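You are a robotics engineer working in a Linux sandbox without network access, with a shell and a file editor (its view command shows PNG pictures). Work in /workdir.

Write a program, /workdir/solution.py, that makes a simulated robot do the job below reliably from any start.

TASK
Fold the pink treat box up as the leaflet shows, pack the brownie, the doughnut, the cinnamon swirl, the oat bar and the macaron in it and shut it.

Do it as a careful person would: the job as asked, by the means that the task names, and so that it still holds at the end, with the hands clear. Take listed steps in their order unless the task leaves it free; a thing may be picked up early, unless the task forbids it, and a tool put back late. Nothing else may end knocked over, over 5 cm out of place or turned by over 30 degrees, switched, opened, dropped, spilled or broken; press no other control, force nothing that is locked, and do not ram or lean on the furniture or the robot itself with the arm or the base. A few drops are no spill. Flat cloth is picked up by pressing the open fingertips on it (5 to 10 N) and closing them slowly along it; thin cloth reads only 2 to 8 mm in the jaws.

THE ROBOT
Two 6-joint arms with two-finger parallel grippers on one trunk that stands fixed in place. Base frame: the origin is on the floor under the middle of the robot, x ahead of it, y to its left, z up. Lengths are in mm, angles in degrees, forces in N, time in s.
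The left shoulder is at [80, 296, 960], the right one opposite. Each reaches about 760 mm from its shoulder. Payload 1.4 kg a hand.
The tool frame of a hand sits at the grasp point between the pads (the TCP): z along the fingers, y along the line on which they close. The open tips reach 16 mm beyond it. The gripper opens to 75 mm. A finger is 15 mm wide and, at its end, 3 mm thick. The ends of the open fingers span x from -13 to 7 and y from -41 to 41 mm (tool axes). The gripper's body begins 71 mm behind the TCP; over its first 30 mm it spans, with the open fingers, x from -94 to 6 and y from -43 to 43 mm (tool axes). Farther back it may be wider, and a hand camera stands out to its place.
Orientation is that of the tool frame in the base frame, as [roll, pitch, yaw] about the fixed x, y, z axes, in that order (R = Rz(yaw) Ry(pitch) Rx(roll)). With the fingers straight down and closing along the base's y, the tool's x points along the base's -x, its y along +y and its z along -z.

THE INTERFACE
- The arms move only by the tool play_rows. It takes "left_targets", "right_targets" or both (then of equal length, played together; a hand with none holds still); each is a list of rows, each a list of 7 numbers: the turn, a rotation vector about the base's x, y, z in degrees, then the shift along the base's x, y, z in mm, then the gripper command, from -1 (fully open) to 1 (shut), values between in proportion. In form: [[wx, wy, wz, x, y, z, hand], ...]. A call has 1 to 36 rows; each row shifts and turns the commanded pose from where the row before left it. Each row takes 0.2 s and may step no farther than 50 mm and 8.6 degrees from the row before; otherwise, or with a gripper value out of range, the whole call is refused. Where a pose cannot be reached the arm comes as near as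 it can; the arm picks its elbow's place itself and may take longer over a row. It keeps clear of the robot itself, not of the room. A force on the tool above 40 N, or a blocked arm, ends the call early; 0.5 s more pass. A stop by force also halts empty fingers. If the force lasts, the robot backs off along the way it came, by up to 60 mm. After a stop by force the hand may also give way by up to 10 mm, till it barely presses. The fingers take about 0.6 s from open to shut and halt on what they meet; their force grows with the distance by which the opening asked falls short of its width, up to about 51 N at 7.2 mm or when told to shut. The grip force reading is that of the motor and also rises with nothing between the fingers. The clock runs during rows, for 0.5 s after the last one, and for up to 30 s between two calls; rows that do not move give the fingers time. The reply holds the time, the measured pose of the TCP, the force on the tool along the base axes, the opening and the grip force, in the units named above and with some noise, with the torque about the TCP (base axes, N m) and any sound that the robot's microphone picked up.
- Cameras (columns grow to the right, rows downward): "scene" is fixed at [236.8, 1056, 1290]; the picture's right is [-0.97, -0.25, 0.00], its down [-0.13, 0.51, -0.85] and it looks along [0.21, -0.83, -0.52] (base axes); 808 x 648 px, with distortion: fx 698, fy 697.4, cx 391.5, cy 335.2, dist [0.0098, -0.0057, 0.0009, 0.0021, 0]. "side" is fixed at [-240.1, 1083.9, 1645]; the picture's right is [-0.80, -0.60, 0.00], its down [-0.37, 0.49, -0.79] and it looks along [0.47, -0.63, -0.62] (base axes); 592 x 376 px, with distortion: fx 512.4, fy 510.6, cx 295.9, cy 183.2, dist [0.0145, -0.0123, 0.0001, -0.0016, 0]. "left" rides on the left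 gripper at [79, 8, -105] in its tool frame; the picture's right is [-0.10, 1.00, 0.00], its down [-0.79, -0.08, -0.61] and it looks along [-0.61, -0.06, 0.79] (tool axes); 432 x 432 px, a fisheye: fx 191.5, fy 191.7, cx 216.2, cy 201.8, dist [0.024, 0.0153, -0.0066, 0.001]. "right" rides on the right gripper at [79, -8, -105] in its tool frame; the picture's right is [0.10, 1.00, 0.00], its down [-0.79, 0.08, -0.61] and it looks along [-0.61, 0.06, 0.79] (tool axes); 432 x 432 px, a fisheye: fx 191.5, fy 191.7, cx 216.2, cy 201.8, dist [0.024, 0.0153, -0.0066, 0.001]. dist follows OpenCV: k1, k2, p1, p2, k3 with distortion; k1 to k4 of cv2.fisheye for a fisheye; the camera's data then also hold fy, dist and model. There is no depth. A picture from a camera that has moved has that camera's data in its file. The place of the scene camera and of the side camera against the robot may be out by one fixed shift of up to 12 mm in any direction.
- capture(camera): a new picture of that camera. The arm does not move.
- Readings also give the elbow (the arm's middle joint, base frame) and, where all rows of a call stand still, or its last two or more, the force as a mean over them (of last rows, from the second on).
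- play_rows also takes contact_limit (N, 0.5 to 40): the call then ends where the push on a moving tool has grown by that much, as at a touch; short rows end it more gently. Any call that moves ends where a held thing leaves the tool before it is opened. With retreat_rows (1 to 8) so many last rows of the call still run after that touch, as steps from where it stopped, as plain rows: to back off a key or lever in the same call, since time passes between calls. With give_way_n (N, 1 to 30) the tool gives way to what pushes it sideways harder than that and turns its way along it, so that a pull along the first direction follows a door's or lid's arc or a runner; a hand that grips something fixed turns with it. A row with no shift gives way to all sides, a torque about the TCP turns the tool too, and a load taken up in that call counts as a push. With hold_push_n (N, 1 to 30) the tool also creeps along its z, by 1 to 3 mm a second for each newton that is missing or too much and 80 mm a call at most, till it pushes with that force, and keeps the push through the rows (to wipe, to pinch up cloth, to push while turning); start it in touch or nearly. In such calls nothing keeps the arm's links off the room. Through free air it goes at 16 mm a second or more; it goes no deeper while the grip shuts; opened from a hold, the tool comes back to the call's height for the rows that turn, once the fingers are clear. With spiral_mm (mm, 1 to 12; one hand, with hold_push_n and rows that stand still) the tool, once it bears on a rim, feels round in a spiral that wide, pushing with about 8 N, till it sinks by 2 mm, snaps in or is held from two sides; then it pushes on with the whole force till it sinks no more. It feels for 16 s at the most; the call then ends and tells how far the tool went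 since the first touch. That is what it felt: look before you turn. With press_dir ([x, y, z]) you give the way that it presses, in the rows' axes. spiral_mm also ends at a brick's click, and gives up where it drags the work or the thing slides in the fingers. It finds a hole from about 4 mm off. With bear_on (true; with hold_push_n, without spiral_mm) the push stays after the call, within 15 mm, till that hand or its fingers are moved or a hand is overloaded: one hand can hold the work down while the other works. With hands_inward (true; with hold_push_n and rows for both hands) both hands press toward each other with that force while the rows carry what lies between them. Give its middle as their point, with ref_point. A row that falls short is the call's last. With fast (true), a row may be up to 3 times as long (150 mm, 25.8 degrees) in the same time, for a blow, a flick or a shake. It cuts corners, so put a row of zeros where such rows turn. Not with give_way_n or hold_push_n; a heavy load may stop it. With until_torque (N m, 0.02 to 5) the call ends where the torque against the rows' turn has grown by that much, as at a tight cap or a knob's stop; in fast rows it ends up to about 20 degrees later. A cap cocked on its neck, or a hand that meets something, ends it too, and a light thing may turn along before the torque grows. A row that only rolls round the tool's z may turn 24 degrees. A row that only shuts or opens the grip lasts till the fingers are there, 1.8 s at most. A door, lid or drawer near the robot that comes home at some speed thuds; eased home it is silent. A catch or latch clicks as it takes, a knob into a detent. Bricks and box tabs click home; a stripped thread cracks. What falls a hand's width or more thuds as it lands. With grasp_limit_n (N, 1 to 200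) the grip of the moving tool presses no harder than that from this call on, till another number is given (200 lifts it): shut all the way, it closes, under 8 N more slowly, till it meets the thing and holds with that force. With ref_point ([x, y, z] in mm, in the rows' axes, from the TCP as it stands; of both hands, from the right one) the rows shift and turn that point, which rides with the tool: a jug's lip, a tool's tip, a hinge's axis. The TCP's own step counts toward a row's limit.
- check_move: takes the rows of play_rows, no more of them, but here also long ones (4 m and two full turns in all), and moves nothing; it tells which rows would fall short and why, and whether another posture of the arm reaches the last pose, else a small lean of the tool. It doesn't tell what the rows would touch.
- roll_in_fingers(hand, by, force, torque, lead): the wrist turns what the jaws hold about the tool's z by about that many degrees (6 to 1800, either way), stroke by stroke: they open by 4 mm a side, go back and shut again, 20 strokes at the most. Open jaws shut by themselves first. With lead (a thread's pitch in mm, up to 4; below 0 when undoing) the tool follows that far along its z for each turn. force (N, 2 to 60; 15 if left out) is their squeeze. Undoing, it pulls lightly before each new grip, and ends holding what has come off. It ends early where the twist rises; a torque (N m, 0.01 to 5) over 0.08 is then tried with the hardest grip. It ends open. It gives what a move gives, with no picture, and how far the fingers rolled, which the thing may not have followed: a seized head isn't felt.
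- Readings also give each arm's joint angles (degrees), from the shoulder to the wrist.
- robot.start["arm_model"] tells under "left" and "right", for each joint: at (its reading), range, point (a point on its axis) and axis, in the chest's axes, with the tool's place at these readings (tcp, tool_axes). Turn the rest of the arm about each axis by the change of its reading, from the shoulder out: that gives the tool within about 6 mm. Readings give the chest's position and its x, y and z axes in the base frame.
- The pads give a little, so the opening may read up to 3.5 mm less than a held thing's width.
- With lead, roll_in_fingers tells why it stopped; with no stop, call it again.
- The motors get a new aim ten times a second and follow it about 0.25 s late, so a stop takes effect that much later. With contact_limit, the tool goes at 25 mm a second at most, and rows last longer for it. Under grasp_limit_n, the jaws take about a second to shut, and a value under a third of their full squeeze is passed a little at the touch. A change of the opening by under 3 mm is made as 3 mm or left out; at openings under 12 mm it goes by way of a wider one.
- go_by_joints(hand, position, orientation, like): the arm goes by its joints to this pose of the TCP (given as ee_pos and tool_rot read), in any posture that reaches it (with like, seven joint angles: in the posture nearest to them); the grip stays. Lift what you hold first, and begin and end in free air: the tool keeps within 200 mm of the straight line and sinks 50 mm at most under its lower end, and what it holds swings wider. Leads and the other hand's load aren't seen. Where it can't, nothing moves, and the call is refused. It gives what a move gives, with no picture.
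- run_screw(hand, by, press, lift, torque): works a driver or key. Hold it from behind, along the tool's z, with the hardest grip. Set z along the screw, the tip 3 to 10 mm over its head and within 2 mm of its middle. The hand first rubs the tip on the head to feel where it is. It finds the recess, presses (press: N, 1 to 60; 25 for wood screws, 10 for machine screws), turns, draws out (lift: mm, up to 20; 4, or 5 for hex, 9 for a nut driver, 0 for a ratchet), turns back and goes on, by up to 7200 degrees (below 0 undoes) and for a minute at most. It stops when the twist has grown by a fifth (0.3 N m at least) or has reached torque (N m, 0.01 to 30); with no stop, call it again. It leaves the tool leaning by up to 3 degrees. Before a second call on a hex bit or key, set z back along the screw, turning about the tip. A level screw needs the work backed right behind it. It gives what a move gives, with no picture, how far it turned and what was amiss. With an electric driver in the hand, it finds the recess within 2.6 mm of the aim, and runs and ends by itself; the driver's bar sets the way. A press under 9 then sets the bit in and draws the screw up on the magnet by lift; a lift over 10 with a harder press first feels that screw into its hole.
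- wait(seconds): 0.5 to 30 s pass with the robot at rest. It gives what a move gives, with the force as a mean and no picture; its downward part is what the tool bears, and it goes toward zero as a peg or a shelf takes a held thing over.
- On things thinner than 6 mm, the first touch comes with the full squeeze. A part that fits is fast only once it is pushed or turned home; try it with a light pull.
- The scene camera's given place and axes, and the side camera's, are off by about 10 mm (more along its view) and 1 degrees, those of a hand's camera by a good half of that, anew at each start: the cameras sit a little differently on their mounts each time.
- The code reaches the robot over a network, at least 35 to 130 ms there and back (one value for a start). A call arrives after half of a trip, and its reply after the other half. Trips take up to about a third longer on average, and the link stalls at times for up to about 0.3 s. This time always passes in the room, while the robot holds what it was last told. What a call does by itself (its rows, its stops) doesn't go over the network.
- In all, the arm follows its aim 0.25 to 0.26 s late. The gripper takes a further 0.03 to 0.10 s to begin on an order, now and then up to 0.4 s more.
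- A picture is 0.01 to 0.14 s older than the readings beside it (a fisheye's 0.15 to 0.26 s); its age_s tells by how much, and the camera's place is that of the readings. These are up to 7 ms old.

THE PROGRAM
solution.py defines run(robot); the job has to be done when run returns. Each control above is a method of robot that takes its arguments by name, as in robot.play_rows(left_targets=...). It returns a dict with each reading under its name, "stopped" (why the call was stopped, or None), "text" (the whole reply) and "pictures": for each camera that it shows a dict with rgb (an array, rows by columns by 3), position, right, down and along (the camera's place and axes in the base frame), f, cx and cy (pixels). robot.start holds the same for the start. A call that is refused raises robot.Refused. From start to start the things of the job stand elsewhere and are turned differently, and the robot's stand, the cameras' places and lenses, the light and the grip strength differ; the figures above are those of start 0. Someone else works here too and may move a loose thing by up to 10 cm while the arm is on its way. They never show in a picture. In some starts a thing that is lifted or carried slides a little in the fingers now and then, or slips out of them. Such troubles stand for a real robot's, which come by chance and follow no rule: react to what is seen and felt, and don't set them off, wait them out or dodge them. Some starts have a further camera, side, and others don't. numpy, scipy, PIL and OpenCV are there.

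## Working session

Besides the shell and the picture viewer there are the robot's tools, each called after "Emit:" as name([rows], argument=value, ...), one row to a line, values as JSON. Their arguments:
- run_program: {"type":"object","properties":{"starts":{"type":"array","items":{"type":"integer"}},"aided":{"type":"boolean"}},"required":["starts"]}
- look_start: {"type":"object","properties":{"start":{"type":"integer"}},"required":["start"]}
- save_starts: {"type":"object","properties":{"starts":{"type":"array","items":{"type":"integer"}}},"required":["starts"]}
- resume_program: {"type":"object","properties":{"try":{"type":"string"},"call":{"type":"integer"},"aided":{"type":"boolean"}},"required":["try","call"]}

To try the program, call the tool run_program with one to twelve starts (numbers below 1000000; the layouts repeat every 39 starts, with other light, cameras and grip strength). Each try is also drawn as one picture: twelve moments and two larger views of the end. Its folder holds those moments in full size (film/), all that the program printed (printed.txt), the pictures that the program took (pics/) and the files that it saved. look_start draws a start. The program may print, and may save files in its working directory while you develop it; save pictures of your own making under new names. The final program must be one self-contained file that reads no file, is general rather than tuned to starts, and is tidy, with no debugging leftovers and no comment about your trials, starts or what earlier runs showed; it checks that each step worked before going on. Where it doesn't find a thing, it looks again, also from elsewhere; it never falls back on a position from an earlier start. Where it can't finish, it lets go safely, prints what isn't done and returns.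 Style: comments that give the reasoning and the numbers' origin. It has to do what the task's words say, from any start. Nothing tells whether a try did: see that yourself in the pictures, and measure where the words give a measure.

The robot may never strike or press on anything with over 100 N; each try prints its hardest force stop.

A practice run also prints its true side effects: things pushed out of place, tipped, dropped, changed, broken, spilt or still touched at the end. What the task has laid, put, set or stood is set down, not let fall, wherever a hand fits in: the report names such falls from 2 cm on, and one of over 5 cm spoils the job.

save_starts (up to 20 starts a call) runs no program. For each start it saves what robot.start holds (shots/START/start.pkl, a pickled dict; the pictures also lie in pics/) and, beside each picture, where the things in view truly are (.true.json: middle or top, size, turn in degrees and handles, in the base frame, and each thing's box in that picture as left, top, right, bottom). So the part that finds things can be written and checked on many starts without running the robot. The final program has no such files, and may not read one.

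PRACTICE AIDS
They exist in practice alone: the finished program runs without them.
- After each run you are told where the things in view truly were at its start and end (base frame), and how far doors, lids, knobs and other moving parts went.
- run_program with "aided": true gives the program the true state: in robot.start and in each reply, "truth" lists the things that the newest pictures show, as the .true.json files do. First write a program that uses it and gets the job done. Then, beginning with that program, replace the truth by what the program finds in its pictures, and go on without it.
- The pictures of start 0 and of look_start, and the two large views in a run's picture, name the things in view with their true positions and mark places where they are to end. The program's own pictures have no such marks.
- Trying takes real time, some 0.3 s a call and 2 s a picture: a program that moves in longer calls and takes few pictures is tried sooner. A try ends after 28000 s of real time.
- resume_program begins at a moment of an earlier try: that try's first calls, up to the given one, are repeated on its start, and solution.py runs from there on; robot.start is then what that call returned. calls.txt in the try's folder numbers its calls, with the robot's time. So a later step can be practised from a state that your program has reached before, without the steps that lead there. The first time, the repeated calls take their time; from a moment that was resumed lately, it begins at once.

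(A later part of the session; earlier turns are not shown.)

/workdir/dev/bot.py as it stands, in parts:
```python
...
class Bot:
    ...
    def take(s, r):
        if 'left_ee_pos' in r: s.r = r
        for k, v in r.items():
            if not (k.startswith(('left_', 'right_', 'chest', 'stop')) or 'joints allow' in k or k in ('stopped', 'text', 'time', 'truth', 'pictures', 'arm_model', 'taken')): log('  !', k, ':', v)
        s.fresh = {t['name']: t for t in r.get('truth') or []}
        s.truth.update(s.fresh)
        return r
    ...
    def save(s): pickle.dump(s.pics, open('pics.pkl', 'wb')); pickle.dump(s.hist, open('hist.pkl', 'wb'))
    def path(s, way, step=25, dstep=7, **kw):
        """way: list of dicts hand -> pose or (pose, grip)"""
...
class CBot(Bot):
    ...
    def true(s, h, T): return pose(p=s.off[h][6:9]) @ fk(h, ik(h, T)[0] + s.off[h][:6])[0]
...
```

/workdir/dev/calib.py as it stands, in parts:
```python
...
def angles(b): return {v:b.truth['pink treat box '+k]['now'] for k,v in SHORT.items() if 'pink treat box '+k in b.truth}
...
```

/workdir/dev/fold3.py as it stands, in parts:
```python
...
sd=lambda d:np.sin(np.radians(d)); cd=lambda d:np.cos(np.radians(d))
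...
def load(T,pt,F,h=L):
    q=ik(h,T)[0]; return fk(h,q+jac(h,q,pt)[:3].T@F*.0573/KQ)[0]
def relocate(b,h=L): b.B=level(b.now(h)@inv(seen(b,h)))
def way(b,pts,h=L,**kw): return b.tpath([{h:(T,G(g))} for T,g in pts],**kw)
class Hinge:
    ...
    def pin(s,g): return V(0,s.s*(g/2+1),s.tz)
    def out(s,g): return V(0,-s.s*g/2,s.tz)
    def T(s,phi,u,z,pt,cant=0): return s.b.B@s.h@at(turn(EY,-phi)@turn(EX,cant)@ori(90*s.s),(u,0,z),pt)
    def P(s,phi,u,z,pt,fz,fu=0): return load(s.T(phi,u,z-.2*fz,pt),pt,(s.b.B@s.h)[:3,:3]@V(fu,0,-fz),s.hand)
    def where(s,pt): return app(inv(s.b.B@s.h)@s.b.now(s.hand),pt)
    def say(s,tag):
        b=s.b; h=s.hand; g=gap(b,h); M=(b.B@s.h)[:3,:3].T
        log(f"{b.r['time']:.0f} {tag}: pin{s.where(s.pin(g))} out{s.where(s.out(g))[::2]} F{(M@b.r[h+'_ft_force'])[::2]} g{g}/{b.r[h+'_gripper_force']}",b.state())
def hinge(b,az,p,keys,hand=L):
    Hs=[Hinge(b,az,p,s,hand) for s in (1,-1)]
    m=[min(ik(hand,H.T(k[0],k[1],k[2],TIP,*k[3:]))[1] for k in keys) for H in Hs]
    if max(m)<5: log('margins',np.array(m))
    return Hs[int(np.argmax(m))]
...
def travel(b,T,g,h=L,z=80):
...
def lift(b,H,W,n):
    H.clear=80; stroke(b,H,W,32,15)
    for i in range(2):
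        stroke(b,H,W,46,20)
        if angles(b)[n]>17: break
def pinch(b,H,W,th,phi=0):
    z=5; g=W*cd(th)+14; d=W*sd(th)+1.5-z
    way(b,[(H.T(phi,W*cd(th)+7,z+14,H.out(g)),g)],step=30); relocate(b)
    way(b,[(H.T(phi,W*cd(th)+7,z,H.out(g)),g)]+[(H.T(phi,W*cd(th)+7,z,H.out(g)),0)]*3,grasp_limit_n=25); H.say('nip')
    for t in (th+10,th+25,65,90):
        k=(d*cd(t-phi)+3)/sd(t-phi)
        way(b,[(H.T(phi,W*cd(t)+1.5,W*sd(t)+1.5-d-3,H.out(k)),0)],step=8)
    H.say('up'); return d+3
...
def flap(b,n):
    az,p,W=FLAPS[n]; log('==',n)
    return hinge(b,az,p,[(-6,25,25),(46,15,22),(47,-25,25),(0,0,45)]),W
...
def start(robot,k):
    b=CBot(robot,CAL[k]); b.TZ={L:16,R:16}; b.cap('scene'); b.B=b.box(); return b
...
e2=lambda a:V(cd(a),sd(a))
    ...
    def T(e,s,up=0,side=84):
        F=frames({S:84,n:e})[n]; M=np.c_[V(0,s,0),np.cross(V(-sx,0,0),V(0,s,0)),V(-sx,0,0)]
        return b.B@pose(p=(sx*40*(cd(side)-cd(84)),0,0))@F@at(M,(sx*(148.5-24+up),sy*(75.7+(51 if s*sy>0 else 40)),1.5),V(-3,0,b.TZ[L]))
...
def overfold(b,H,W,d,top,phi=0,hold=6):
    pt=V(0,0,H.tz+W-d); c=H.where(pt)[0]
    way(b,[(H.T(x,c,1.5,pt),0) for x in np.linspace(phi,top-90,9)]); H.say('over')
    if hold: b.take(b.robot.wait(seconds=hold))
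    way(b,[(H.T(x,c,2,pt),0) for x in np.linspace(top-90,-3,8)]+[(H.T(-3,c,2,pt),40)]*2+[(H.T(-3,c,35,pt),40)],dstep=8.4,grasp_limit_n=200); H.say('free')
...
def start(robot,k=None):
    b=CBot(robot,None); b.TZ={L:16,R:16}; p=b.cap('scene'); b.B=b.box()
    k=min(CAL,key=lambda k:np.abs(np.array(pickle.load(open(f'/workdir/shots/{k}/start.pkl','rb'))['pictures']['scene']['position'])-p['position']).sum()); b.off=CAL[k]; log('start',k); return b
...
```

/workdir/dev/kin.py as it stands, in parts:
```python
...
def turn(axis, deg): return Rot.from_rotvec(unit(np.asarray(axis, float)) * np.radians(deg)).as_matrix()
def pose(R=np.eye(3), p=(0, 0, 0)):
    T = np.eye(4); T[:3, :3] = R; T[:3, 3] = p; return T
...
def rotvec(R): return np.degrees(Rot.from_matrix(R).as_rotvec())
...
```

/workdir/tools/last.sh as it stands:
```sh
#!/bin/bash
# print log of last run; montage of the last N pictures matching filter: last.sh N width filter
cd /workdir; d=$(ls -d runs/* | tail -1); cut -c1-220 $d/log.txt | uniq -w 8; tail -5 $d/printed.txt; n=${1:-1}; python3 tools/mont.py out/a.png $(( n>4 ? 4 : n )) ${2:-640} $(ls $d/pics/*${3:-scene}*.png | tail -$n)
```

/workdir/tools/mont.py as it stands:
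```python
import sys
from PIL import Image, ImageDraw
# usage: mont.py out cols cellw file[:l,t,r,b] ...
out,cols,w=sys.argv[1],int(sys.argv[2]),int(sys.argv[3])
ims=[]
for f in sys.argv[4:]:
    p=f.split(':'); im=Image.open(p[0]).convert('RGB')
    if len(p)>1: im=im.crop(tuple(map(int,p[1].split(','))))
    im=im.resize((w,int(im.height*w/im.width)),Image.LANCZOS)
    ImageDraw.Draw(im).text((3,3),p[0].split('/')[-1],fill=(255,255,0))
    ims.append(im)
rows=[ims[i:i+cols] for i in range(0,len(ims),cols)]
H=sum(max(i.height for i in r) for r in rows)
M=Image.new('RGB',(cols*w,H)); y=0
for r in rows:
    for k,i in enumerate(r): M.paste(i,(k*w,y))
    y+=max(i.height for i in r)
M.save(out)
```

View /workdir/out/a.png

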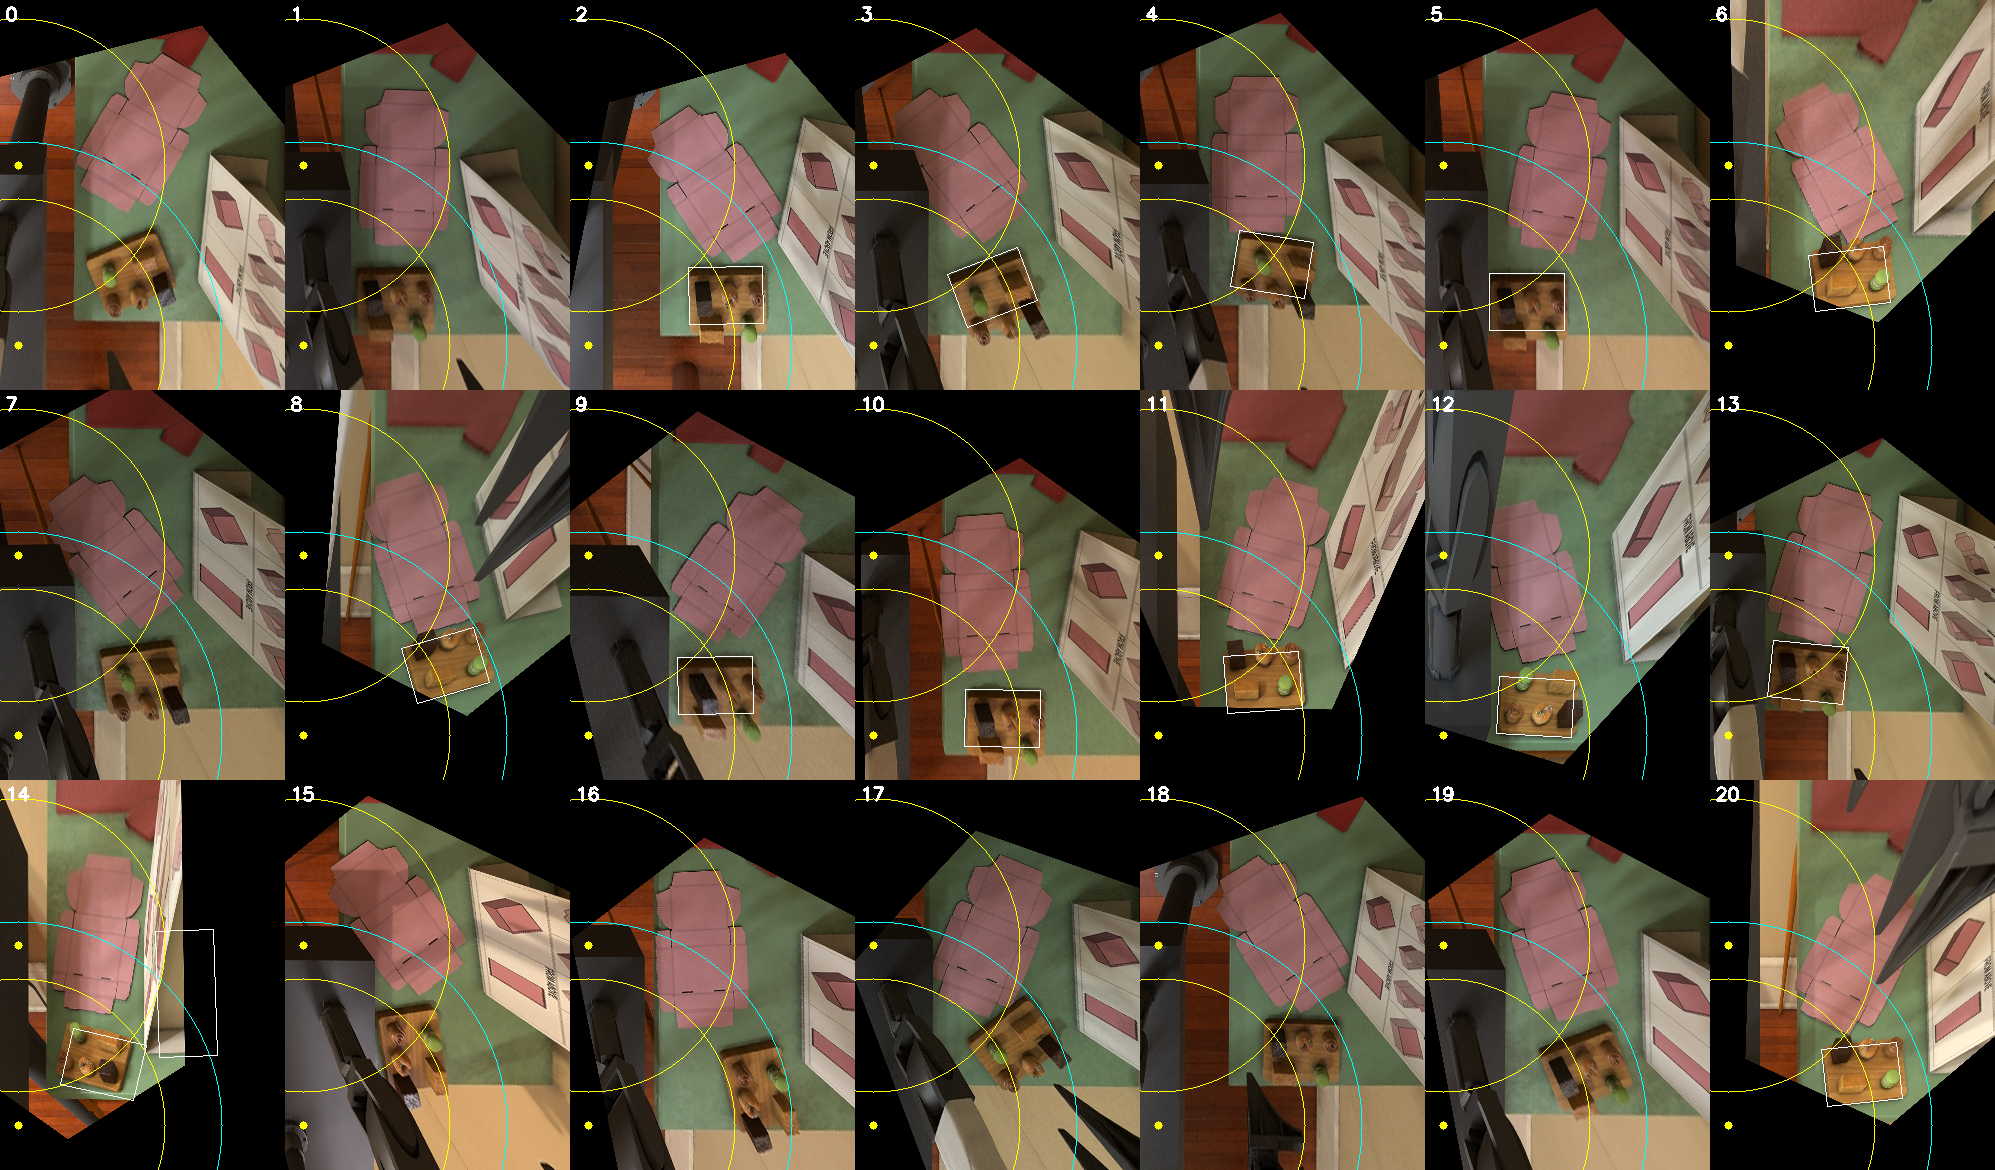

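View /workdir/out/b.png

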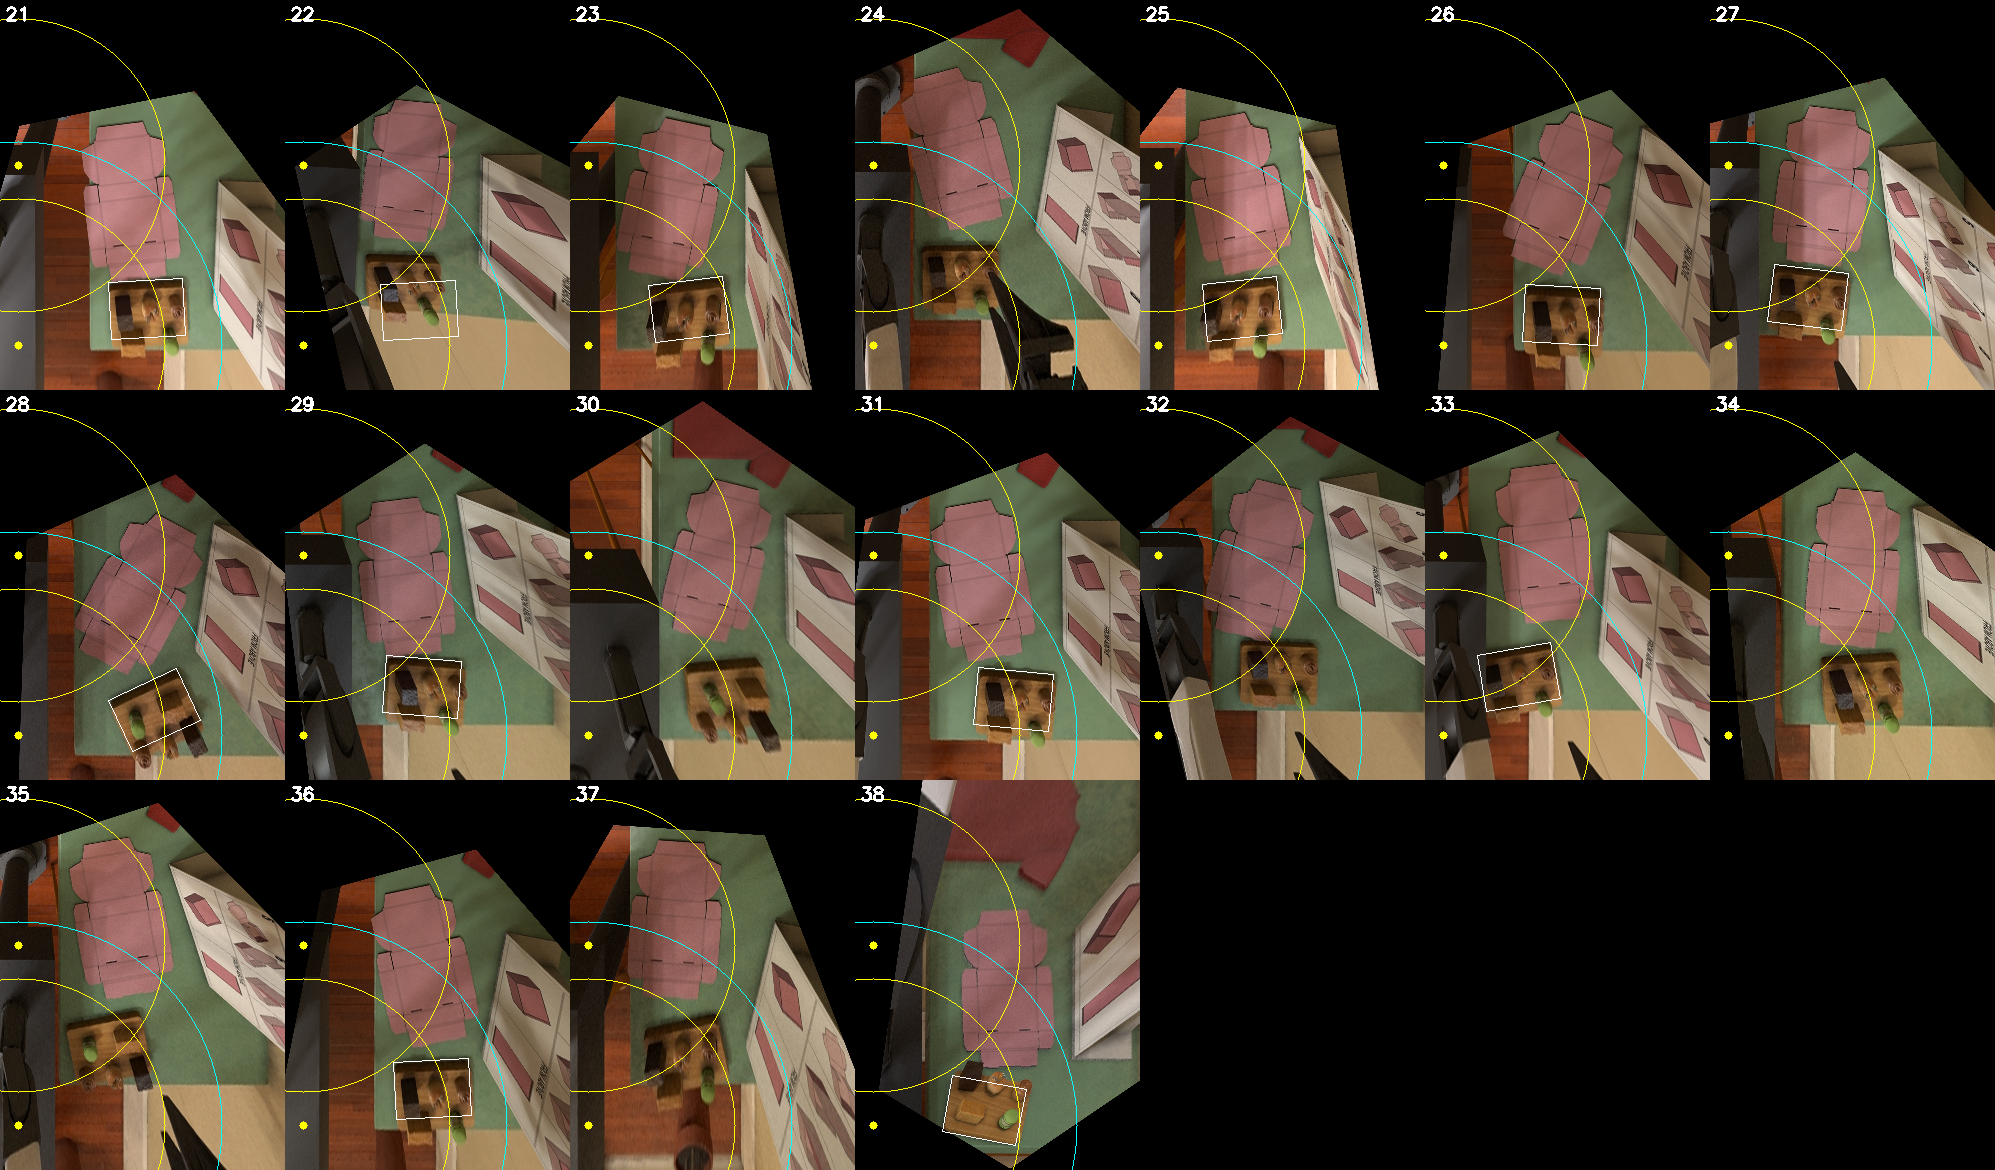

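```bash
cd /workdir
grep -n "def flatten" -A16 dev/fold2.py | tail -20
cat >> dev/fold3.py <<'E'
def flatten(b,H,W,th,top,c,r,f=16,hold=6):
    p=H.pin(75)
    way(b,[(H.T(0,0,W+15,TIP),75),(H.T(0,c,W+15,p),75)]); relocate(b)
    way(b,[(H.T(1,c,8,p),75)]+[(H.P(2,c,3,p,f*k),75) for k in (0,.4,.7,1)],step=12); H.say('pin')
    c=H.where(p)[0]
    def st(a):
        tip=r*e2(a)+1.5*e2(a-90)-(c,1.5); edge=tip+(W-r)*e2(a); phi=np.degrees(np.arctan2(tip[1],tip[0]))*min(1,.1+(a-th)/40)
        g=min(75,min(tip@e2(phi),edge@e2(phi))-2)
        return load(H.P(phi,c,3,H.pin(g),f),H.out(g),V(0,0,min(0,7*cd(a)))),g
    for A in np.linspace(th,top,24).reshape(4,6): way(b,[st(a) for a in A],grasp_limit_n=18); H.say(f'push {A[-1]:.0f}')
    b.take(b.robot.wait(seconds=hold)); b.cap('scene')
    way(b,[st(a) for a in np.linspace(top,75,16)]+[(H.P(2,c,3,p,f*k),75) for k in (.6,.3,0)]+[(H.T(0,c,W+15,p),75)]); H.say('rest')
def crease(b,n,over,top,c,r):
    H,W=flap(b,n); lift(b,H,W,n)
    d=pinch(b,H,W,angles(b)[n]); overfold(b,H,W,d,over,hold=2); b.cap('scene'); b.cap(L)
    flatten(b,H,W,angles(b)[n],top,c,r)
def slide(b,x,y,yaw,X=-40):
    H=hinge(b,-90,(X,-75.7),[(0,0,100),(0,0,30)]); B0=b.B
    travel(b,H.T(0,0,75,TIP),35,L,85); relocate(b); B0=b.B
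    way(b,[(H.T(0,0,30,TIP),35)]+[(H.T(0,0,30,TIP),0)]*4,grasp_limit_n=30)
    D=inv(B0)@pose(turn(EZ,yaw),V(x,y,740)); a=rotvec(D[:3,:3])[2]; T=inv(B0)@H.T(0,0,30,TIP)
    way(b,[(B0@pose(turn(EZ,a*k),D[:3,3]*k)@T,0) for k in np.linspace(0,1,12)]); b.B=B0@D; H.say('slid'); return H
E
cat > solution.py <<'E'
import sys; sys.path.insert(0,'/workdir/dev')
from fold3 import *
def run(robot):
    b=start(robot); b.strict=1; relocate(b)
    H=slide(b,410,190,0); way(b,[(H.T(0,0,30,TIP),35)]*3)
    crease(b,'RW',125,158,-42,22); crease(b,'LW',125,158,-42,22); crease(b,'FL',150,175,-55,26)
    b.cap('scene'); b.save()
E
```

```text
183-    if hold: b.take(b.robot.wait(seconds=hold)); H.say('held')
184-    b.cap('scene')
185-    way(b,[st(a) for a in np.linspace(top,90,6)[1:]]+[(H.P(20,c,3,p,f/2),74),(H.P(15,c,3,p,3),74),(H.T(10,c,8,p),74),(H.T(3,c+15,30,p),74)]); H.say('rest')
186:def flatten(b,H,W,n,top=160,hold=5,f=15):
187-    relocate(b); th=angles(b)[n]; c=W*cd(th)+7-74; p=H.pin(74); r=W-14
188-    way(b,[(H.T(3,c,30,p),74),(H.T(3,c,8,p),74)]+[(H.P(3,c,3,p,f*k),74) for k in (0,.4,.7,1)],step=15); H.say('pin')
189-    c=H.where(p)[0]
190-    def st(a,k=1,F=0):
191-        u,z=r*cd(a)+1.5*sd(a)-c,r*sd(a)-1.5*cd(a)-1.5; g=74+k*(np.hypot(u,z)-75); T=H.P(3+k*(np.degrees(np.arctan2(z,u))-3),c,3,H.pin(g),f-.6*F)
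192-        return load(T,H.out(g),(b.B@H.h)[:3,:3]@V(0,0,-F)),g
193-    way(b,[st(95,k) for k in np.linspace(0,1,12)[1:]]); H.say('95')
194-    for a in np.linspace(95,top,11)[1:].reshape(5,2): way(b,[st(x,1,np.interp(x,[125,160],[0,24])) for x in a]); H.say(f'{a[-1]:.0f}')
195-    if hold: b.take(b.robot.wait(seconds=hold)); H.say('held')
196-    b.cap('scene')
197-    way(b,[st(a) for a in np.linspace(top,90,6)[1:]]+[(H.P(20,c,3,p,f/2),74),(H.P(15,c,3,p,3),74),(H.T(10,c,8,p),74),(H.T(3,c+15,30,p),74)]); H.say('rest')
198-def overfold(b,H,W,d,top,phi=0):
199-    pt=V(0,0,H.tz+W-d); c=H.where(pt)[0]
200-    way(b,[(H.T(x,c,1.5,pt),0) for x in np.linspace(phi,top-90,9)]); H.say('over')
201-    way(b,[(H.T(x,c,2,pt),0) for x in np.linspace(top-90,0,7)]+[(H.T(0,c,2,pt),74)]*3,dstep=8.4,grasp_limit_n=200); H.say('free')
202-def side(b,n):
```

Emit:
resume_program(try="064_start33", call=179, aided=true)

```text
start 33: the program ran to its end; ended at 600 s after 116 calls; force stops 0; side effects: none; picture: runs/065_start33/film.png
truly, at the start (base frame, mm): pink treat box middle [400.0, 278.0, 741.0], turned 7.0 degrees; brownie middle [222.0, -67.0, 766.0], turned -76.0 degrees; pink treat box inside top [400.0, 280.0, 743.0], turned 7.0 degrees; doughnut middle [305.0, -51.0, 763.0], turned -80.0 degrees; cinnamon swirl middle [389.0, -36.0, 763.0], turned -40.0 degrees; oat bar middle [263.0, -164.0, 763.0], turned 7.0 degrees; macaron middle [381.0, -142.0, 764.0], turned -80.0 degrees; pink treat box left front ear middle [292.0, 158.0, 741.0], turned to -0.0 degrees (shut 90.0, open 0.0); pink treat box wall top middle [418.0, 143.0, 741.0], turned to -0.0 degrees (shut 90.0, open 0.0); pink treat box front wall middle [414.0, 173.0, 741.0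], turned to -0.0 degrees (shut 90.0, open 0.0); pink treat box inner wall middle [421.0, 114.0, 741.0], turned to -0.0 degrees (shut 90.0, open 0.0); pink treat box left side middle [278.0, 262.0, 741.0], turned to 0.0 degrees (shut 90.0, open 0.0); serving board middle [313.0, -106.0, 746.0], turned -80.0 degrees; pink treat box right front ear middle [536.0, 189.0, 741.0], turned to -0.0 degrees (shut 90.0, open 0.0); pink treat box left back ear middle [265.0, 366.0, 741.0], turned to 0.0 degrees (shut 90.0, open 0.0); pink treat box back wall middle [387.0, 383.0, 741.0], turned to -0.0 degrees (shut 90.0, open 0.0)
truly, at the end (base frame, mm): pink treat box middle [406.0, 187.0, 742.0], turned -8.0 degrees; brownie middle [222.0, -67.0, 766.0], turned -76.0 degrees; pink treat box inside top [406.0, 189.0, 743.0], turned -8.0 degrees; doughnut middle [305.0, -51.0, 763.0], turned -80.0 degrees; cinnamon swirl middle [389.0, -36.0, 763.0], turned -40.0 degrees; oat bar middle [263.0, -164.0, 763.0], turned 7.0 degrees; macaron middle [381.0, -142.0, 764.0], turned -80.0 degrees; pink treat box lid flap middle [446.0, 459.0, 763.0], turned to 103.1 degrees (shut 90.0, open 0.0); pink treat box lid middle [436.0, 391.0, 741.0], turned to 0.0 degrees (shut 90.0, open 0.0); pink treat box right lid wing middle [530.0, 381.0, 762.0], turned to 83.2 degrees (shut 90.0, open 0.0); pink treat box left lid wing middle [348.0, 408.0, 762.0], turned to 96.3 degrees (shut 90.0, open 0.0); pink treat box back wall middle [421.0, 292.0, 742.0], turned to -0.0 degrees (shut 90.0, open 0.0); pink treat box left back ear middle [350.0, 275.0, 769.0], turned to 84.1 degrees (shut 90.0, open 0.0); pink treat box right back ear middle [484.0, 253.0, 769.0], turned to 87.9 degrees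 (shut 90.0, open 0.0); serving board middle [313.0, -106.0, 746.0], turned -80.0 degrees; pink treat box right side middle [502.0, 173.0, 768.0], turned to 88.7 degrees (shut 90.0, open 0.0)
truly, parts that move: pink treat box left front ear turns from 90 (shut) to 0 (open) degrees: -0 at the start, -0 to 90 on the way, 89.6 at the end; pink treat box wall top turns from 90 (shut) to 0 (open) degrees: -0 at the start, -0 to 81 on the way, 77.6 at the end; pink treat box front wall turns from 90 (shut) to 0 (open) degrees: -0 at the start, -0 to 90.5 on the way, 89.6 at the end; pink treat box inner wall turns from 90 (shut) to 0 (open) degrees: -0 at the start, -0 to 120.7 on the way, 101.4 at the end; pink treat box left side turns from 90 (shut) to 0 (open) degrees: 0 at the start, 0 to 88.8 on the way, 88.7 at the end; pink treat box right front ear turns from 90 (shut) to 0 (open) degrees: -0 at the start, -0 to 90 on the way, 89.6 at the end; pink treat box left back ear turns from 90 (shut) to 0 (open) degrees: 0 at the start, 0 to 84.2 on the way, 84.1 at the end; pink treat box back wall turns from 90 (shut) to 0 (open) degrees: -0 at the start, -0.4 to 0.5 on the way, -0 at the end
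```

```bash
cd /workdir && tools/last.sh 4 480 | sed -E 's/ (FW|WT|IW|LFE|RFE|LBE|RBE|LS|RS)=[0-9]+//g'
```

```text
start 33
387 slid: pin[-5.8  0.5 31.8] out[ 4.  31.8] F[-1.2 -0.6] g8.8/37.7 box 414,192,742,-1,t0
== RW
399 bite: pin[-11.5   0.7   0.2] out[39.8 -2.5] F[-0.3 16. ] g50.4/9.9 box 412,192,742,-1,t0 RW=1
401 top: pin[-11.7   0.2  -0.8] out[19.  16.8] F[ 2.6 13.7] g34.4/0.0 box 412,192,742,0,t0 RW=10
403 let go: pin[-15.    0.5  15.1] out[32.1 44.7] F[ 0.9 -1. ] g54.6/0.1 box 411,191,742,0,t0 RW=10
412 bite: pin[-8.7  0.5  0. ] out[40.  -2.3] F[ 2.9 19.5] g47.7/16.5 box 410,191,742,0,t0 RW=11
416 top: pin[-5.5  0.1  4.2] out[20.2 29.9] F[ 0.  13.9] g35.3/16.6 box 408,191,742,0,t0 RW=61
418 let go: pin[-9.3 -0.3 16.7] out[29.6 57.2] F[ 0.7 -2. ] g55.2/0.1 box 406,191,742,0,t0 RW=28
424 nip: pin[ 8.   1.5 12.6] out[30.2 12.7] F[ 1.4 12.7] g21.2/21.7 box 405,191,742,0,t0 RW=43
428 up: pin[-3.9  1.5 26.6] out[-0.4 26.6] F[0.6 3.6] g2.5/21.9 box 405,191,742,0,t0 RW=88
430 over: pin[-16.8   1.2  21.5] out[-13.9  23.5] F[1.8 1.7] g2.5/21.4 box 404,191,742,0,t0 RW=124
436 free: pin[-21.2   0.8  58.6] out[19.8 56.4] F[-0.1 -1.5] g40.1/0.2 box 404,193,742,-1,t0 FL=1 RW=69
440 pin: pin[-42.   -2.2   0.6] out[34.   3.1] F[-0.6 16.1] g75.0/0.1 box 404,193,742,-1,t0 FL=1 RW=69
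442 push 88: pin[-42.6  -1.3   0.3] out[ 2.5 12. ] F[-0.3 15.7] g45.6/0.1 box 404,193,742,-1,t0 FL=1 RW=94
443 push 112: pin[-44.8  -1.2  -1.2] out[-9.6 17.7] F[ 0.1 19.6] g38.9/0.1 box 404,193,742,-1,t0 FL=1 RW=112
445 push 135: pin[-41.8  -2.3  -1.4] out[-21.1  10.1] F[ 1.  14.8] g22.7/0.1 box 404,193,742,-1,t0 FL=1 RW=141
447 push 158: pin[-40.7  -3.3  -0.7] out[-25.7   5.3] F[-5. 23.] g15.1/17.6 box 404,193,742,-1,t0 FL=1 RW=149
459 rest: pin[-41.3  -0.5  59.2] out[34.2 59.1] F[ 2.3 -0.8] g74.5/0.0 box 404,193,742,-1,t0 FL=1 RW=87
== LW
margins [-2.9 -7.4]
467 bite: pin[-13.3   0.7   0.8] out[34.9 -1.1] F[ 4.7 23.4] g47.2/10.8 box 410,190,742,-3,t0 FL=1 LW=1 RW=87
470 top: pin[-10.1   0.8   1.7] out[18.4 18.5] F[ 0.2 14.2] g32.1/0.1 box 411,190,742,-3,t0 FL=1 LW=8 RW=87
472 let go: pin[-15.   -0.6  14.6] out[29.9 42.5] F[-0.4 -1.2] g51.9/0.0 box 412,190,742,-3,t0 FL=1 LW=8 RW=87
480 bite: pin[-13.4   1.4   0.1] out[33.2 -1.6] F[ 4.3 25.1] g45.6/17.1 box 418,186,742,-6,t0 FL=1 LW=9 RW=87
484 top: pin[-10.8   1.9   5.8] out[16.2 33.1] F[-2.1 13. ] g37.4/16.6 box 418,186,742,-6,t0 FL=1 LW=60 RW=87
UNREACH left [ 8.4 58.5 78.6 88.3  8.6 98.4] -0.28396354004772206
486 let go: pin[-16.   -0.5  16.7] out[25.  59.1] F[ 0.4 -0.8] g58.0/0.0 box 418,186,742,-7,t0 FL=1 LW=28 RW=87
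494 nip: pin[ 7.3 -1.4  9. ] out[33.9  9.1] F[ 2.1 14.5] g25.6/21.6 box 420,185,742,-7,t0 FL=1 LW=32 RW=87
498 up: pin[-2.4 -0.3 29.3] out[ 3.  29.3] F[ 1.  10.8] g4.4/13.8 box 420,185,742,-7,t0 FL=1 LW=82 RW=87
501 over: pin[-15.2  -1.5  25.6] out[-12.3  27.6] F[0.2 6. ] g2.5/22.6 box 415,187,742,-7,t0 FL=1 LW=124 RW=87
507 free: pin[-18.5  -0.8  60. ] out[22.4 58. ] F[-0.1 -1.6] g39.9/0.0 box 410,186,742,-7,t0 FL=1 LW=69 RW=87
510 pin: pin[-38.6   2.9   0.1] out[37.1  3.5] F[ 2.4 21.2] g74.8/0.0 box 410,186,742,-7,t0 FL=1 LW=69 RW=87
512 push 88: pin[-39.3   1.9   0.7] out[ 4.5 12.8] F[ 1.  17.4] g44.5/0.1 box 410,186,742,-7,t0 FL=1 LW=99 RW=87
515 push 111: pin[-39.4   1.4   1. ] out[-8.9 19.3] F[ 0.7 20.3] g34.6/0.0 box 410,187,742,-7,t0 FL=1 LW=122 RW=87
516 push 135: pin[-37.3   2.3   0.4] out[-18.7  12.2] F[ 1.2 20.3] g21.0/0.1 box 410,187,742,-7,t0 FL=1 LW=149 RW=87
518 push 158: pin[-37.    0.8   0.8] out[-23.    7.4] F[-5.2 21.4] g14.5/21.6 box 410,187,742,-7,t0 FL=1 LW=162 RW=87
530 rest: pin[-38.8  -1.3  60.5] out[37.2 60.3] F[-1.1 -0.3] g75.0/0.1 box 409,187,742,-7,t0 FL=1 LW=96 RW=87
== FL
538 bite: pin[-8.3 -0.1  0.7] out[41.  -1.8] F[ 3.8 18.8] g48.3/15.6 box 410,188,742,-7,t0 FL=1 LW=96 RW=87
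541 top: pin[-6.1 -0.3  0.5] out[30.1 22.6] F[ 3.2 15.8] g41.4/11.6 box 409,185,742,-7,t0 FL=34 LW=96 RW=87
543 let go: pin[-8.6  0.5 15.2] out[43.9 48.7] F[ 0.7 -0.6] g61.3/0.0 box 409,184,742,-8,t0 FL=12 LW=96 RW=87
551 bite: pin[-7.6  0.1  0.9] out[40.  -1.6] F[ 2.7 19. ] g46.6/16.2 box 409,185,742,-8,t0 FL=12 LW=96 RW=87
554 top: pin[-3.8 -0.6  5.4] out[21.8 31.3] F[ 2.8 11.4] g35.5/11.3 box 409,184,742,-8,t0 FL=64 LW=96 RW=87
556 let go: pin[-6.5  0.  17.8] out[32.  58.4] F[-0.1 -1.3] g55.0/0.0 box 409,183,742,-8,t0 FL=29 LW=96 RW=86
561 nip: pin[ 7.8  0.  12. ] out[30.9 12.2] F[ 2.2 13.5] g22.1/21.6 box 409,182,742,-8,t0 FL=40 LW=96 RW=86
566 up: pin[-3.2 -0.5 27.9] out[ 0.3 27.9] F[1.6 4.6] g2.5/22.5 box 408,183,742,-8,t0 FL=88 LW=96 RW=86
570 over: pin[-22.   -1.4  12.6] out[-20.2  15.6] F[0.6 1.5] g2.5/21.8 box 408,188,742,-8,t0 FL=149 LW=96 RW=83
577 free: pin[-20.   -0.2  58.4] out[21.1 56.6] F[-1.9 -1.6] g40.1/0.1 box 406,187,742,-9,t0 FL=84 LW=96 RW=83
581 pin: pin[-54.2  -1.3   1. ] out[21.8  3.7] F[ 0.4 17. ] g75.0/0.1 box 406,187,742,-9,t0 FL=84 LW=96 RW=83
583 push 104: pin[-55.1  -1.4   0.7] out[-3.5 14.7] F[ 0.3 19.2] g52.5/0.1 box 406,187,742,-8,t0 FL=101 LW=96 RW=83
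584 push 128: pin[-55.4  -1.   -0.2] out[-19.2  17.9] F[ 0.2 21.3] g39.5/0.0 box 406,187,742,-8,t0 FL=130 LW=96 RW=83
586 push 151: pin[-53.   -0.2  -0.1] out[-33.1   7.8] F[-1.3 18. ] g20.4/0.1 box 406,187,742,-8,t0 FL=165 LW=96 RW=83
588 push 175: pin[-49.6   0.2   2.8] out[-38.    4.1] F[-1.6 25. ] g10.7/0.9 box 406,187,742,-8,t0 FL=172 LW=96 RW=83
600 rest: pin[-53.2   0.1  57.5] out[22.8 57.9] F[-1.8 -0.1] g75.0/0.0 box 406,187,742,-8,t0 FL=103 LW=96 RW=83
```

```bash
cd /workdir && tail -1 runs/065_start33/calls.txt
python3 - <<'E'
import json
for t in json.load(open('/workdir/shots/33/pics/000_scene.true.json'))['things']:
    if 'pink' not in t['name']: print(t)
E
cat > dev/pack.py <<'E'
from fold3 import *
TREATS={'cinnamon swirl':((27,),22,(54,42)),'doughnut':((26,),23,(-55,42)),'macaron':((21.5,),24,(-1,42)),'oat bar':((37.5,20),22,(36,-24)),'brownie':((25,25),28,(-48,-22))}
PAD=V(-3,0,6)
def finger_points(g):
    P=[(x,s*(g/2+t),16-h) for h in range(0,81,8) for s in (1,-1) for t in (0,np.interp(h,[0,26,63,87],[3,7,23,25])) for x in np.linspace(7,-np.interp(h,[0,25,76],[13,30,94]),5)]
    return np.array(P+[(x,y,-71) for x in (-94,-44,6) for y in (-43,0,43)]+[(x,y,-85) for x in (60,95) for y in (-25,25)])
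def solid(P,half,height):
    d=np.c_[np.hypot(P[:,0],P[:,1])-half[0] if len(half)==1 else np.abs(P[:,:2])-half,P[:,2]-height]
    return (np.linalg.norm(np.maximum(d,0),axis=1)+np.minimum(d.max(1),0)).min()
def rim(P):
    d=np.c_[np.minimum(95-np.abs(P[:,0]),72.5-np.abs(P[:,1]-1.7)),P[:,2]-57]
    return (np.linalg.norm(np.maximum(d,0),axis=1)+np.minimum(d.max(1),0)).min()
def plan(n,S,B):
    half,hg,slot=TREATS[n]; w=2*half[-1]; step={1:15,2:90 if half[0]==half[-1] else 180}[len(half)]
    others=[(inv(S[k]),*TREATS[k][:2]) for k in S if k!=n]; best=None
    for h in MOUNT:
        for lean in (0,12,22,30,38,46):
            g=at(ori(0,lean,0),(0,0,3.5+10*(cd(lean)+sd(lean))),PAD); out=[]
            for base,F,box in ((S[n],finger_points(min(75,w+20)),0),(B@pose(p=(*slot,3)),finger_points(w+7),1)):
                c=[]
                for yaw in range(0,360,step):
                    T=base@pose(turn(EZ,yaw))@g; m=min(ik(h,pose(p=(0,0,z))@T)[1] for z in (0,70))
                    if m<2: continue
                    P=app(T,F); cl=min([solid(app(I,P),a,z) for I,a,z in others]+[rim(app(inv(B),P)) if box else 99])
                    c.append((min(cl,10)+min(m,12)/3,cl,m,T))
                if c: out.append(max(c,key=lambda x:x[0]))
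            if len(out)==2:
                s=min(out[0][0],out[1][0])-abs(lean-22)/50
                if best is None or s>best[0]: best=(s,h,lean,*out)
    return best
def up(T,z): return pose(p=(0,0,z))@T
HOME={L:at(ori(0),(300,430,960)),R:at(ori(0),(300,-400,930))}
def pack(b):
    last=L
    for n,(half,hg,slot) in TREATS.items():
        b.cap('scene'); b.B=b.box()
        S={k:pose(turn(EZ,b.truth[k]['yaw']),np.array(b.truth[k]['centre'])-(0,0,TREATS[k][1]/2)) for k in TREATS}
        s,h,lean,(_,c0,m0,A),(_,c1,m1,Z)=plan(n,S,b.B); w=2*half[-1]; g=min(75,w+20); log('==',n,h,lean,V(c0,m0,c1,m1))
        if h!=last: travel(b,HOME[last],75,last,130); last=h
        travel(b,up(A,65),g,h,85); b.cap(h)
        way(b,[(up(A,15),g),(A,g),(A,g)],h,step=15); way(b,[(A,0)]*6,h,grasp_limit_n=4); b.say('grip',h,S[n],PAD)
        way(b,[(up(A,60),0)],h,step=15); b.cap(h)
        q0,q1=(ik(h,T)[0] for T in (up(A,60),up(Z,68))); p0,p1=(app(T,PAD) for T in (up(A,60),up(Z,68))); k=np.linspace(0,1,int(max(abs(q1-q0).max()/7,np.linalg.norm(p1-p0)/30))+2)
        way(b,[(at(fk(h,q0+(q1-q0)*t)[0][:3,:3],p0+(p1-p0)*t,PAD),0) for t in k],h,step=35,dstep=8.4); b.say('over',h,b.B,PAD)
        Z=inv(b.B)@Z; relocate(b,h); Z=b.B@Z
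        way(b,[(up(Z,z),0) for z in (68,12,5,0,-1)],h,step=15); b.say('down',h,b.B,PAD)
        way(b,[(Z,w+7)]*3+[(pose(p=-30*Z[:3,2]*0+(0,0,75))@Z,w+7)],h,step=15); b.cap(h)
        log(n,app(inv(b.box()),b.truth[n]['centre']),b.truth[n]['yaw'])
    if last==R: travel(b,HOME[R],75,R,130)
def tip(b,top=72):
    best=[]
    for X in (-30,20,60):
      for s in (1,-1):
        for c in (0,10,20,30,40):
            H=Hinge(b,-90,(X,79),s); T=H.T(0,154.7,28,TIP,c); A=b.B@H.h@pose(p=(0,0,1.5))
            best.append((min(15,*[ik(L,A@pose(turn(EY,-a))@inv(A)@T)[1] for a in np.linspace(0,top,7)])-c/20,X,s,c))
    m,X,s,c=max(best); log('== tip',m,X,s,c); H=Hinge(b,-90,(X,79),s)
    def T(a,z=28): A=b.B@H.h@pose(p=(0,0,1.5)); return A@pose(turn(EY,-a))@inv(A)@H.T(0,154.7,z,TIP,c)
    travel(b,T(0,75),35,L,85); relocate(b)
    way(b,[(T(0),35)]+[(T(0),0)]*4); H.say('grip')
    for A in np.linspace(0,top,15).reshape(3,5): way(b,[(T(a),0) for a in A]); H.say(f'tip {A[-1]:.0f}')
    b.cap('scene'); b.take(b.robot.wait(seconds=4))
    way(b,[(T(a),0) for a in np.linspace(top,0,15)]+[(T(0),35)]*3+[(T(0,80),35)]); H.say('rest'); b.cap('scene')
E
cat > solution.py <<'E'
import sys; sys.path.insert(0,'/workdir/dev')
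from pack import *
def run(robot):
    b=start(robot); b.strict=1; relocate(b)
    H=slide(b,370,130,0); way(b,[(H.T(0,0,30,TIP),35)]*3)
    tip(b); pack(b)
    b.cap('scene'); b.save()
E
```

```text
295 600.2 s capture
{'name': 'brownie', 'centre': [222.0, -67.0, 766.0], 'size': [50.0, 50.0, 28.0], 'yaw': -76.0, 'tilt': 0, 'foot_top_z': [752.0, 780.0], 'box': [483, 261, 517, 290]}
{'name': 'doughnut', 'centre': [305.0, -51.0, 763.0], 'size': [52.0, 52.0, 23.0], 'yaw': -80.0, 'tilt': 3, 'foot_top_z': [750.0, 776.0], 'box': [431, 261, 463, 283]}
{'name': 'cinnamon swirl', 'centre': [389.0, -36.0, 763.0], 'size': [54.0, 54.0, 22.0], 'yaw': -40.0, 'tilt': 0, 'foot_top_z': [752.0, 774.0], 'box': [380, 258, 409, 278]}
{'name': 'oat bar', 'centre': [263.0, -164.0, 763.0], 'size': [75.0, 40.0, 22.0], 'yaw': 7.0, 'tilt': 0, 'foot_top_z': [752.0, 774.0], 'box': [467, 238, 513, 263]}
{'name': 'macaron', 'centre': [381.0, -142.0, 764.0], 'size': [43.0, 43.0, 24.0], 'yaw': -80.0, 'tilt': 0, 'foot_top_z': [752.0, 776.0], 'box': [407, 233, 433, 253]}
{'name': 'serving board', 'centre': [313.0, -106.0, 746.0], 'size': [190.0, 250.0, 12.0], 'yaw': -80.0, 'tilt': 0, 'foot_top_z': [740.0, 752.0], 'box': [368, 237, 528, 301]}
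```

Emit:
resume_program(try="065_start33", call=295, aided=true)

```text
start 33: the program ran to its end; ended at 632 s after 20 calls; force stops 0; side effects: none; picture: runs/066_start33/film.png
truly, at the start (base frame, mm): pink treat box middle [400.0, 278.0, 741.0], turned 7.0 degrees; brownie middle [222.0, -67.0, 766.0], turned -76.0 degrees; pink treat box inside top [400.0, 280.0, 743.0], turned 7.0 degrees; doughnut middle [305.0, -51.0, 763.0], turned -80.0 degrees; cinnamon swirl middle [389.0, -36.0, 763.0], turned -40.0 degrees; oat bar middle [263.0, -164.0, 763.0], turned 7.0 degrees; macaron middle [381.0, -142.0, 764.0], turned -80.0 degrees; pink treat box left front ear middle [292.0, 158.0, 741.0], turned to -0.0 degrees (shut 90.0, open 0.0); pink treat box wall top middle [418.0, 143.0, 741.0], turned to -0.0 degrees (shut 90.0, open 0.0); pink treat box front wall middle [414.0, 173.0, 741.0], turned to -0.0 degrees (shut 90.0, open 0.0); pink treat box inner wall middle [421.0, 114.0, 741.0], turned to -0.0 degrees (shut 90.0, open 0.0); pink treat box left side middle [278.0, 262.0, 741.0], turned to 0.0 degrees (shut 90.0, open 0.0); serving board middle [313.0, -106.0, 746.0], turned -80.0 degrees; pink treat box right front ear middle [536.0, 189.0, 741.0], turned to -0.0 degrees (shut 90.0, open 0.0); pink treat box left back ear middle [265.0, 366.0, 741.0], turned to 0.0 degrees (shut 90.0, open 0.0); pink treat box back wall middle [387.0, 383.0, 741.0], turned to -0.0 degrees (shut 90.0, open 0.0)
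truly, at the end (base frame, mm): pink treat box middle [376.0, 131.0, 741.0], turned -1.0 degrees; brownie middle [222.0, -67.0, 766.0], turned -76.0 degrees; pink treat box inside top [376.0, 133.0, 743.0], turned -1.0 degrees; doughnut middle [305.0, -51.0, 763.0], turned -80.0 degrees; cinnamon swirl middle [389.0, -36.0, 763.0], turned -40.0 degrees; oat bar middle [263.0, -164.0, 763.0], turned 7.0 degrees; macaron middle [381.0, -142.0, 764.0], turned -80.0 degrees; pink treat box wall top middle [374.0, 55.0, 796.0], turned to 72.6 degrees (shut 90.0, open 0.0); pink treat box front wall middle [374.0, 52.0, 768.0], turned to 89.7 degrees (shut 90.0, open 0.0); pink treat box inner wall middle [374.0, 59.0, 770.0], turned to 106.3 degrees (shut 90.0, open 0.0); pink treat box right front ear middle [442.0, 54.0, 769.0], turned to 89.6 degrees (shut 90.0, open 0.0); serving board middle [313.0, -106.0, 746.0], turned -80.0 degrees; pink treat box right side middle [473.0, 129.0, 768.0], turned to 88.7 degrees (shut 90.0, open 0.0); pink treat box left side middle [278.0, 133.0, 768.0], turned to 88.7 degrees (shut 90.0, open 0.0); pink treat box right back ear middle [445.0, 206.0, 769.0], turned to 87.7 degrees (shut 90.0, open 0.0); pink treat box left back ear middle [309.0, 211.0, 769.0], turned to 85.1 degrees (shut 90.0, open 0.0)
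truly, parts that move: pink treat box left front ear turns from 90 (shut) to 0 (open) degrees: -0 at the start, -0 to -0 on the way, -0 at the end; pink treat box wall top turns from 90 (shut) to 0 (open) degrees: -0 at the start, -0 to 79.7 on the way, 72.6 at the end; pink treat box front wall turns from 90 (shut) to 0 (open) degrees: -0 at the start, -0 to 90.5 on the way, 89.7 at the end; pink treat box inner wall turns from 90 (shut) to 0 (open) degrees: -0 at the start, -0 to 106.3 on the way, 106.3 at the end; pink treat box left side turns from 90 (shut) to 0 (open) degrees: 0 at the start, 0 to 88.8 on the way, 88.7 at the end; pink treat box right front ear turns from 90 (shut) to 0 (open) degrees: -0 at the start, -0 to 89.6 on the way, 89.6 at the end; pink treat box left back ear turns from 90 (shut) to 0 (open) degrees: 0 at the start, 0 to 87.9 on the way, 85.1 at the end; pink treat box back wall turns from 90 (shut) to 0 (open) degrees: -0 at the start, -0.1 to 69.1 on the way, 28.3 at the end
```

```bash
cd /workdir && tools/last.sh 8 480 | sed -E 's/ (FW|WT|IW|LFE|RFE|LBE|RBE|LS|RS)=[0-9]+//g'
```

```text
start 33
610 slid: pin[-5.   1.4 33. ] out[ 4.8 33.1] F[-0.2 -0.2] g8.8/36.5 box 374,131,742,0,t0
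== tip 15.0 20 1 0
616 grip: pin[150.6   0.5  31.3] out[160.2  31.4] F[-0.2  1.6] g8.6/57.2 box 374,130,742,-1,t0
618 tip 21: pin[129.5  -0.   79.7] out[138.5  83. ] F[3.  0.9] g8.6/57.0 box 373,139,769,-1,t18 BW=15
619 tip 46: pin[ 83.4   0.1 128.9] out[ 90.1 135.8] F[0.7 2.4] g8.6/57.0 box 373,157,798,0,t44 BW=42 LID=2
621 tip 72: pin[ 20.3  -2.2 154.6] out[ 23.3 163.7] F[0.7 1.8] g8.6/57.6 box 372,186,817,-1,t70 BW=69 RW=83
630 rest: pin[136.4   0.3  79.2] out[172.9  79.6] F[ 0.4 -1.1] g35.5/0.1 box 376,131,741,-1,t0 BW=28
== cinnamon swirl left 46 [17.4 55.6 -1.5 43.6]
  ! left hand out of reach, approached as far as the arm can : row 5 (row 5: the arm would meet the other arm; short by 14.0 mm and 4.0 degrees)
STOP 
box 376,131,741,-1,t0
```

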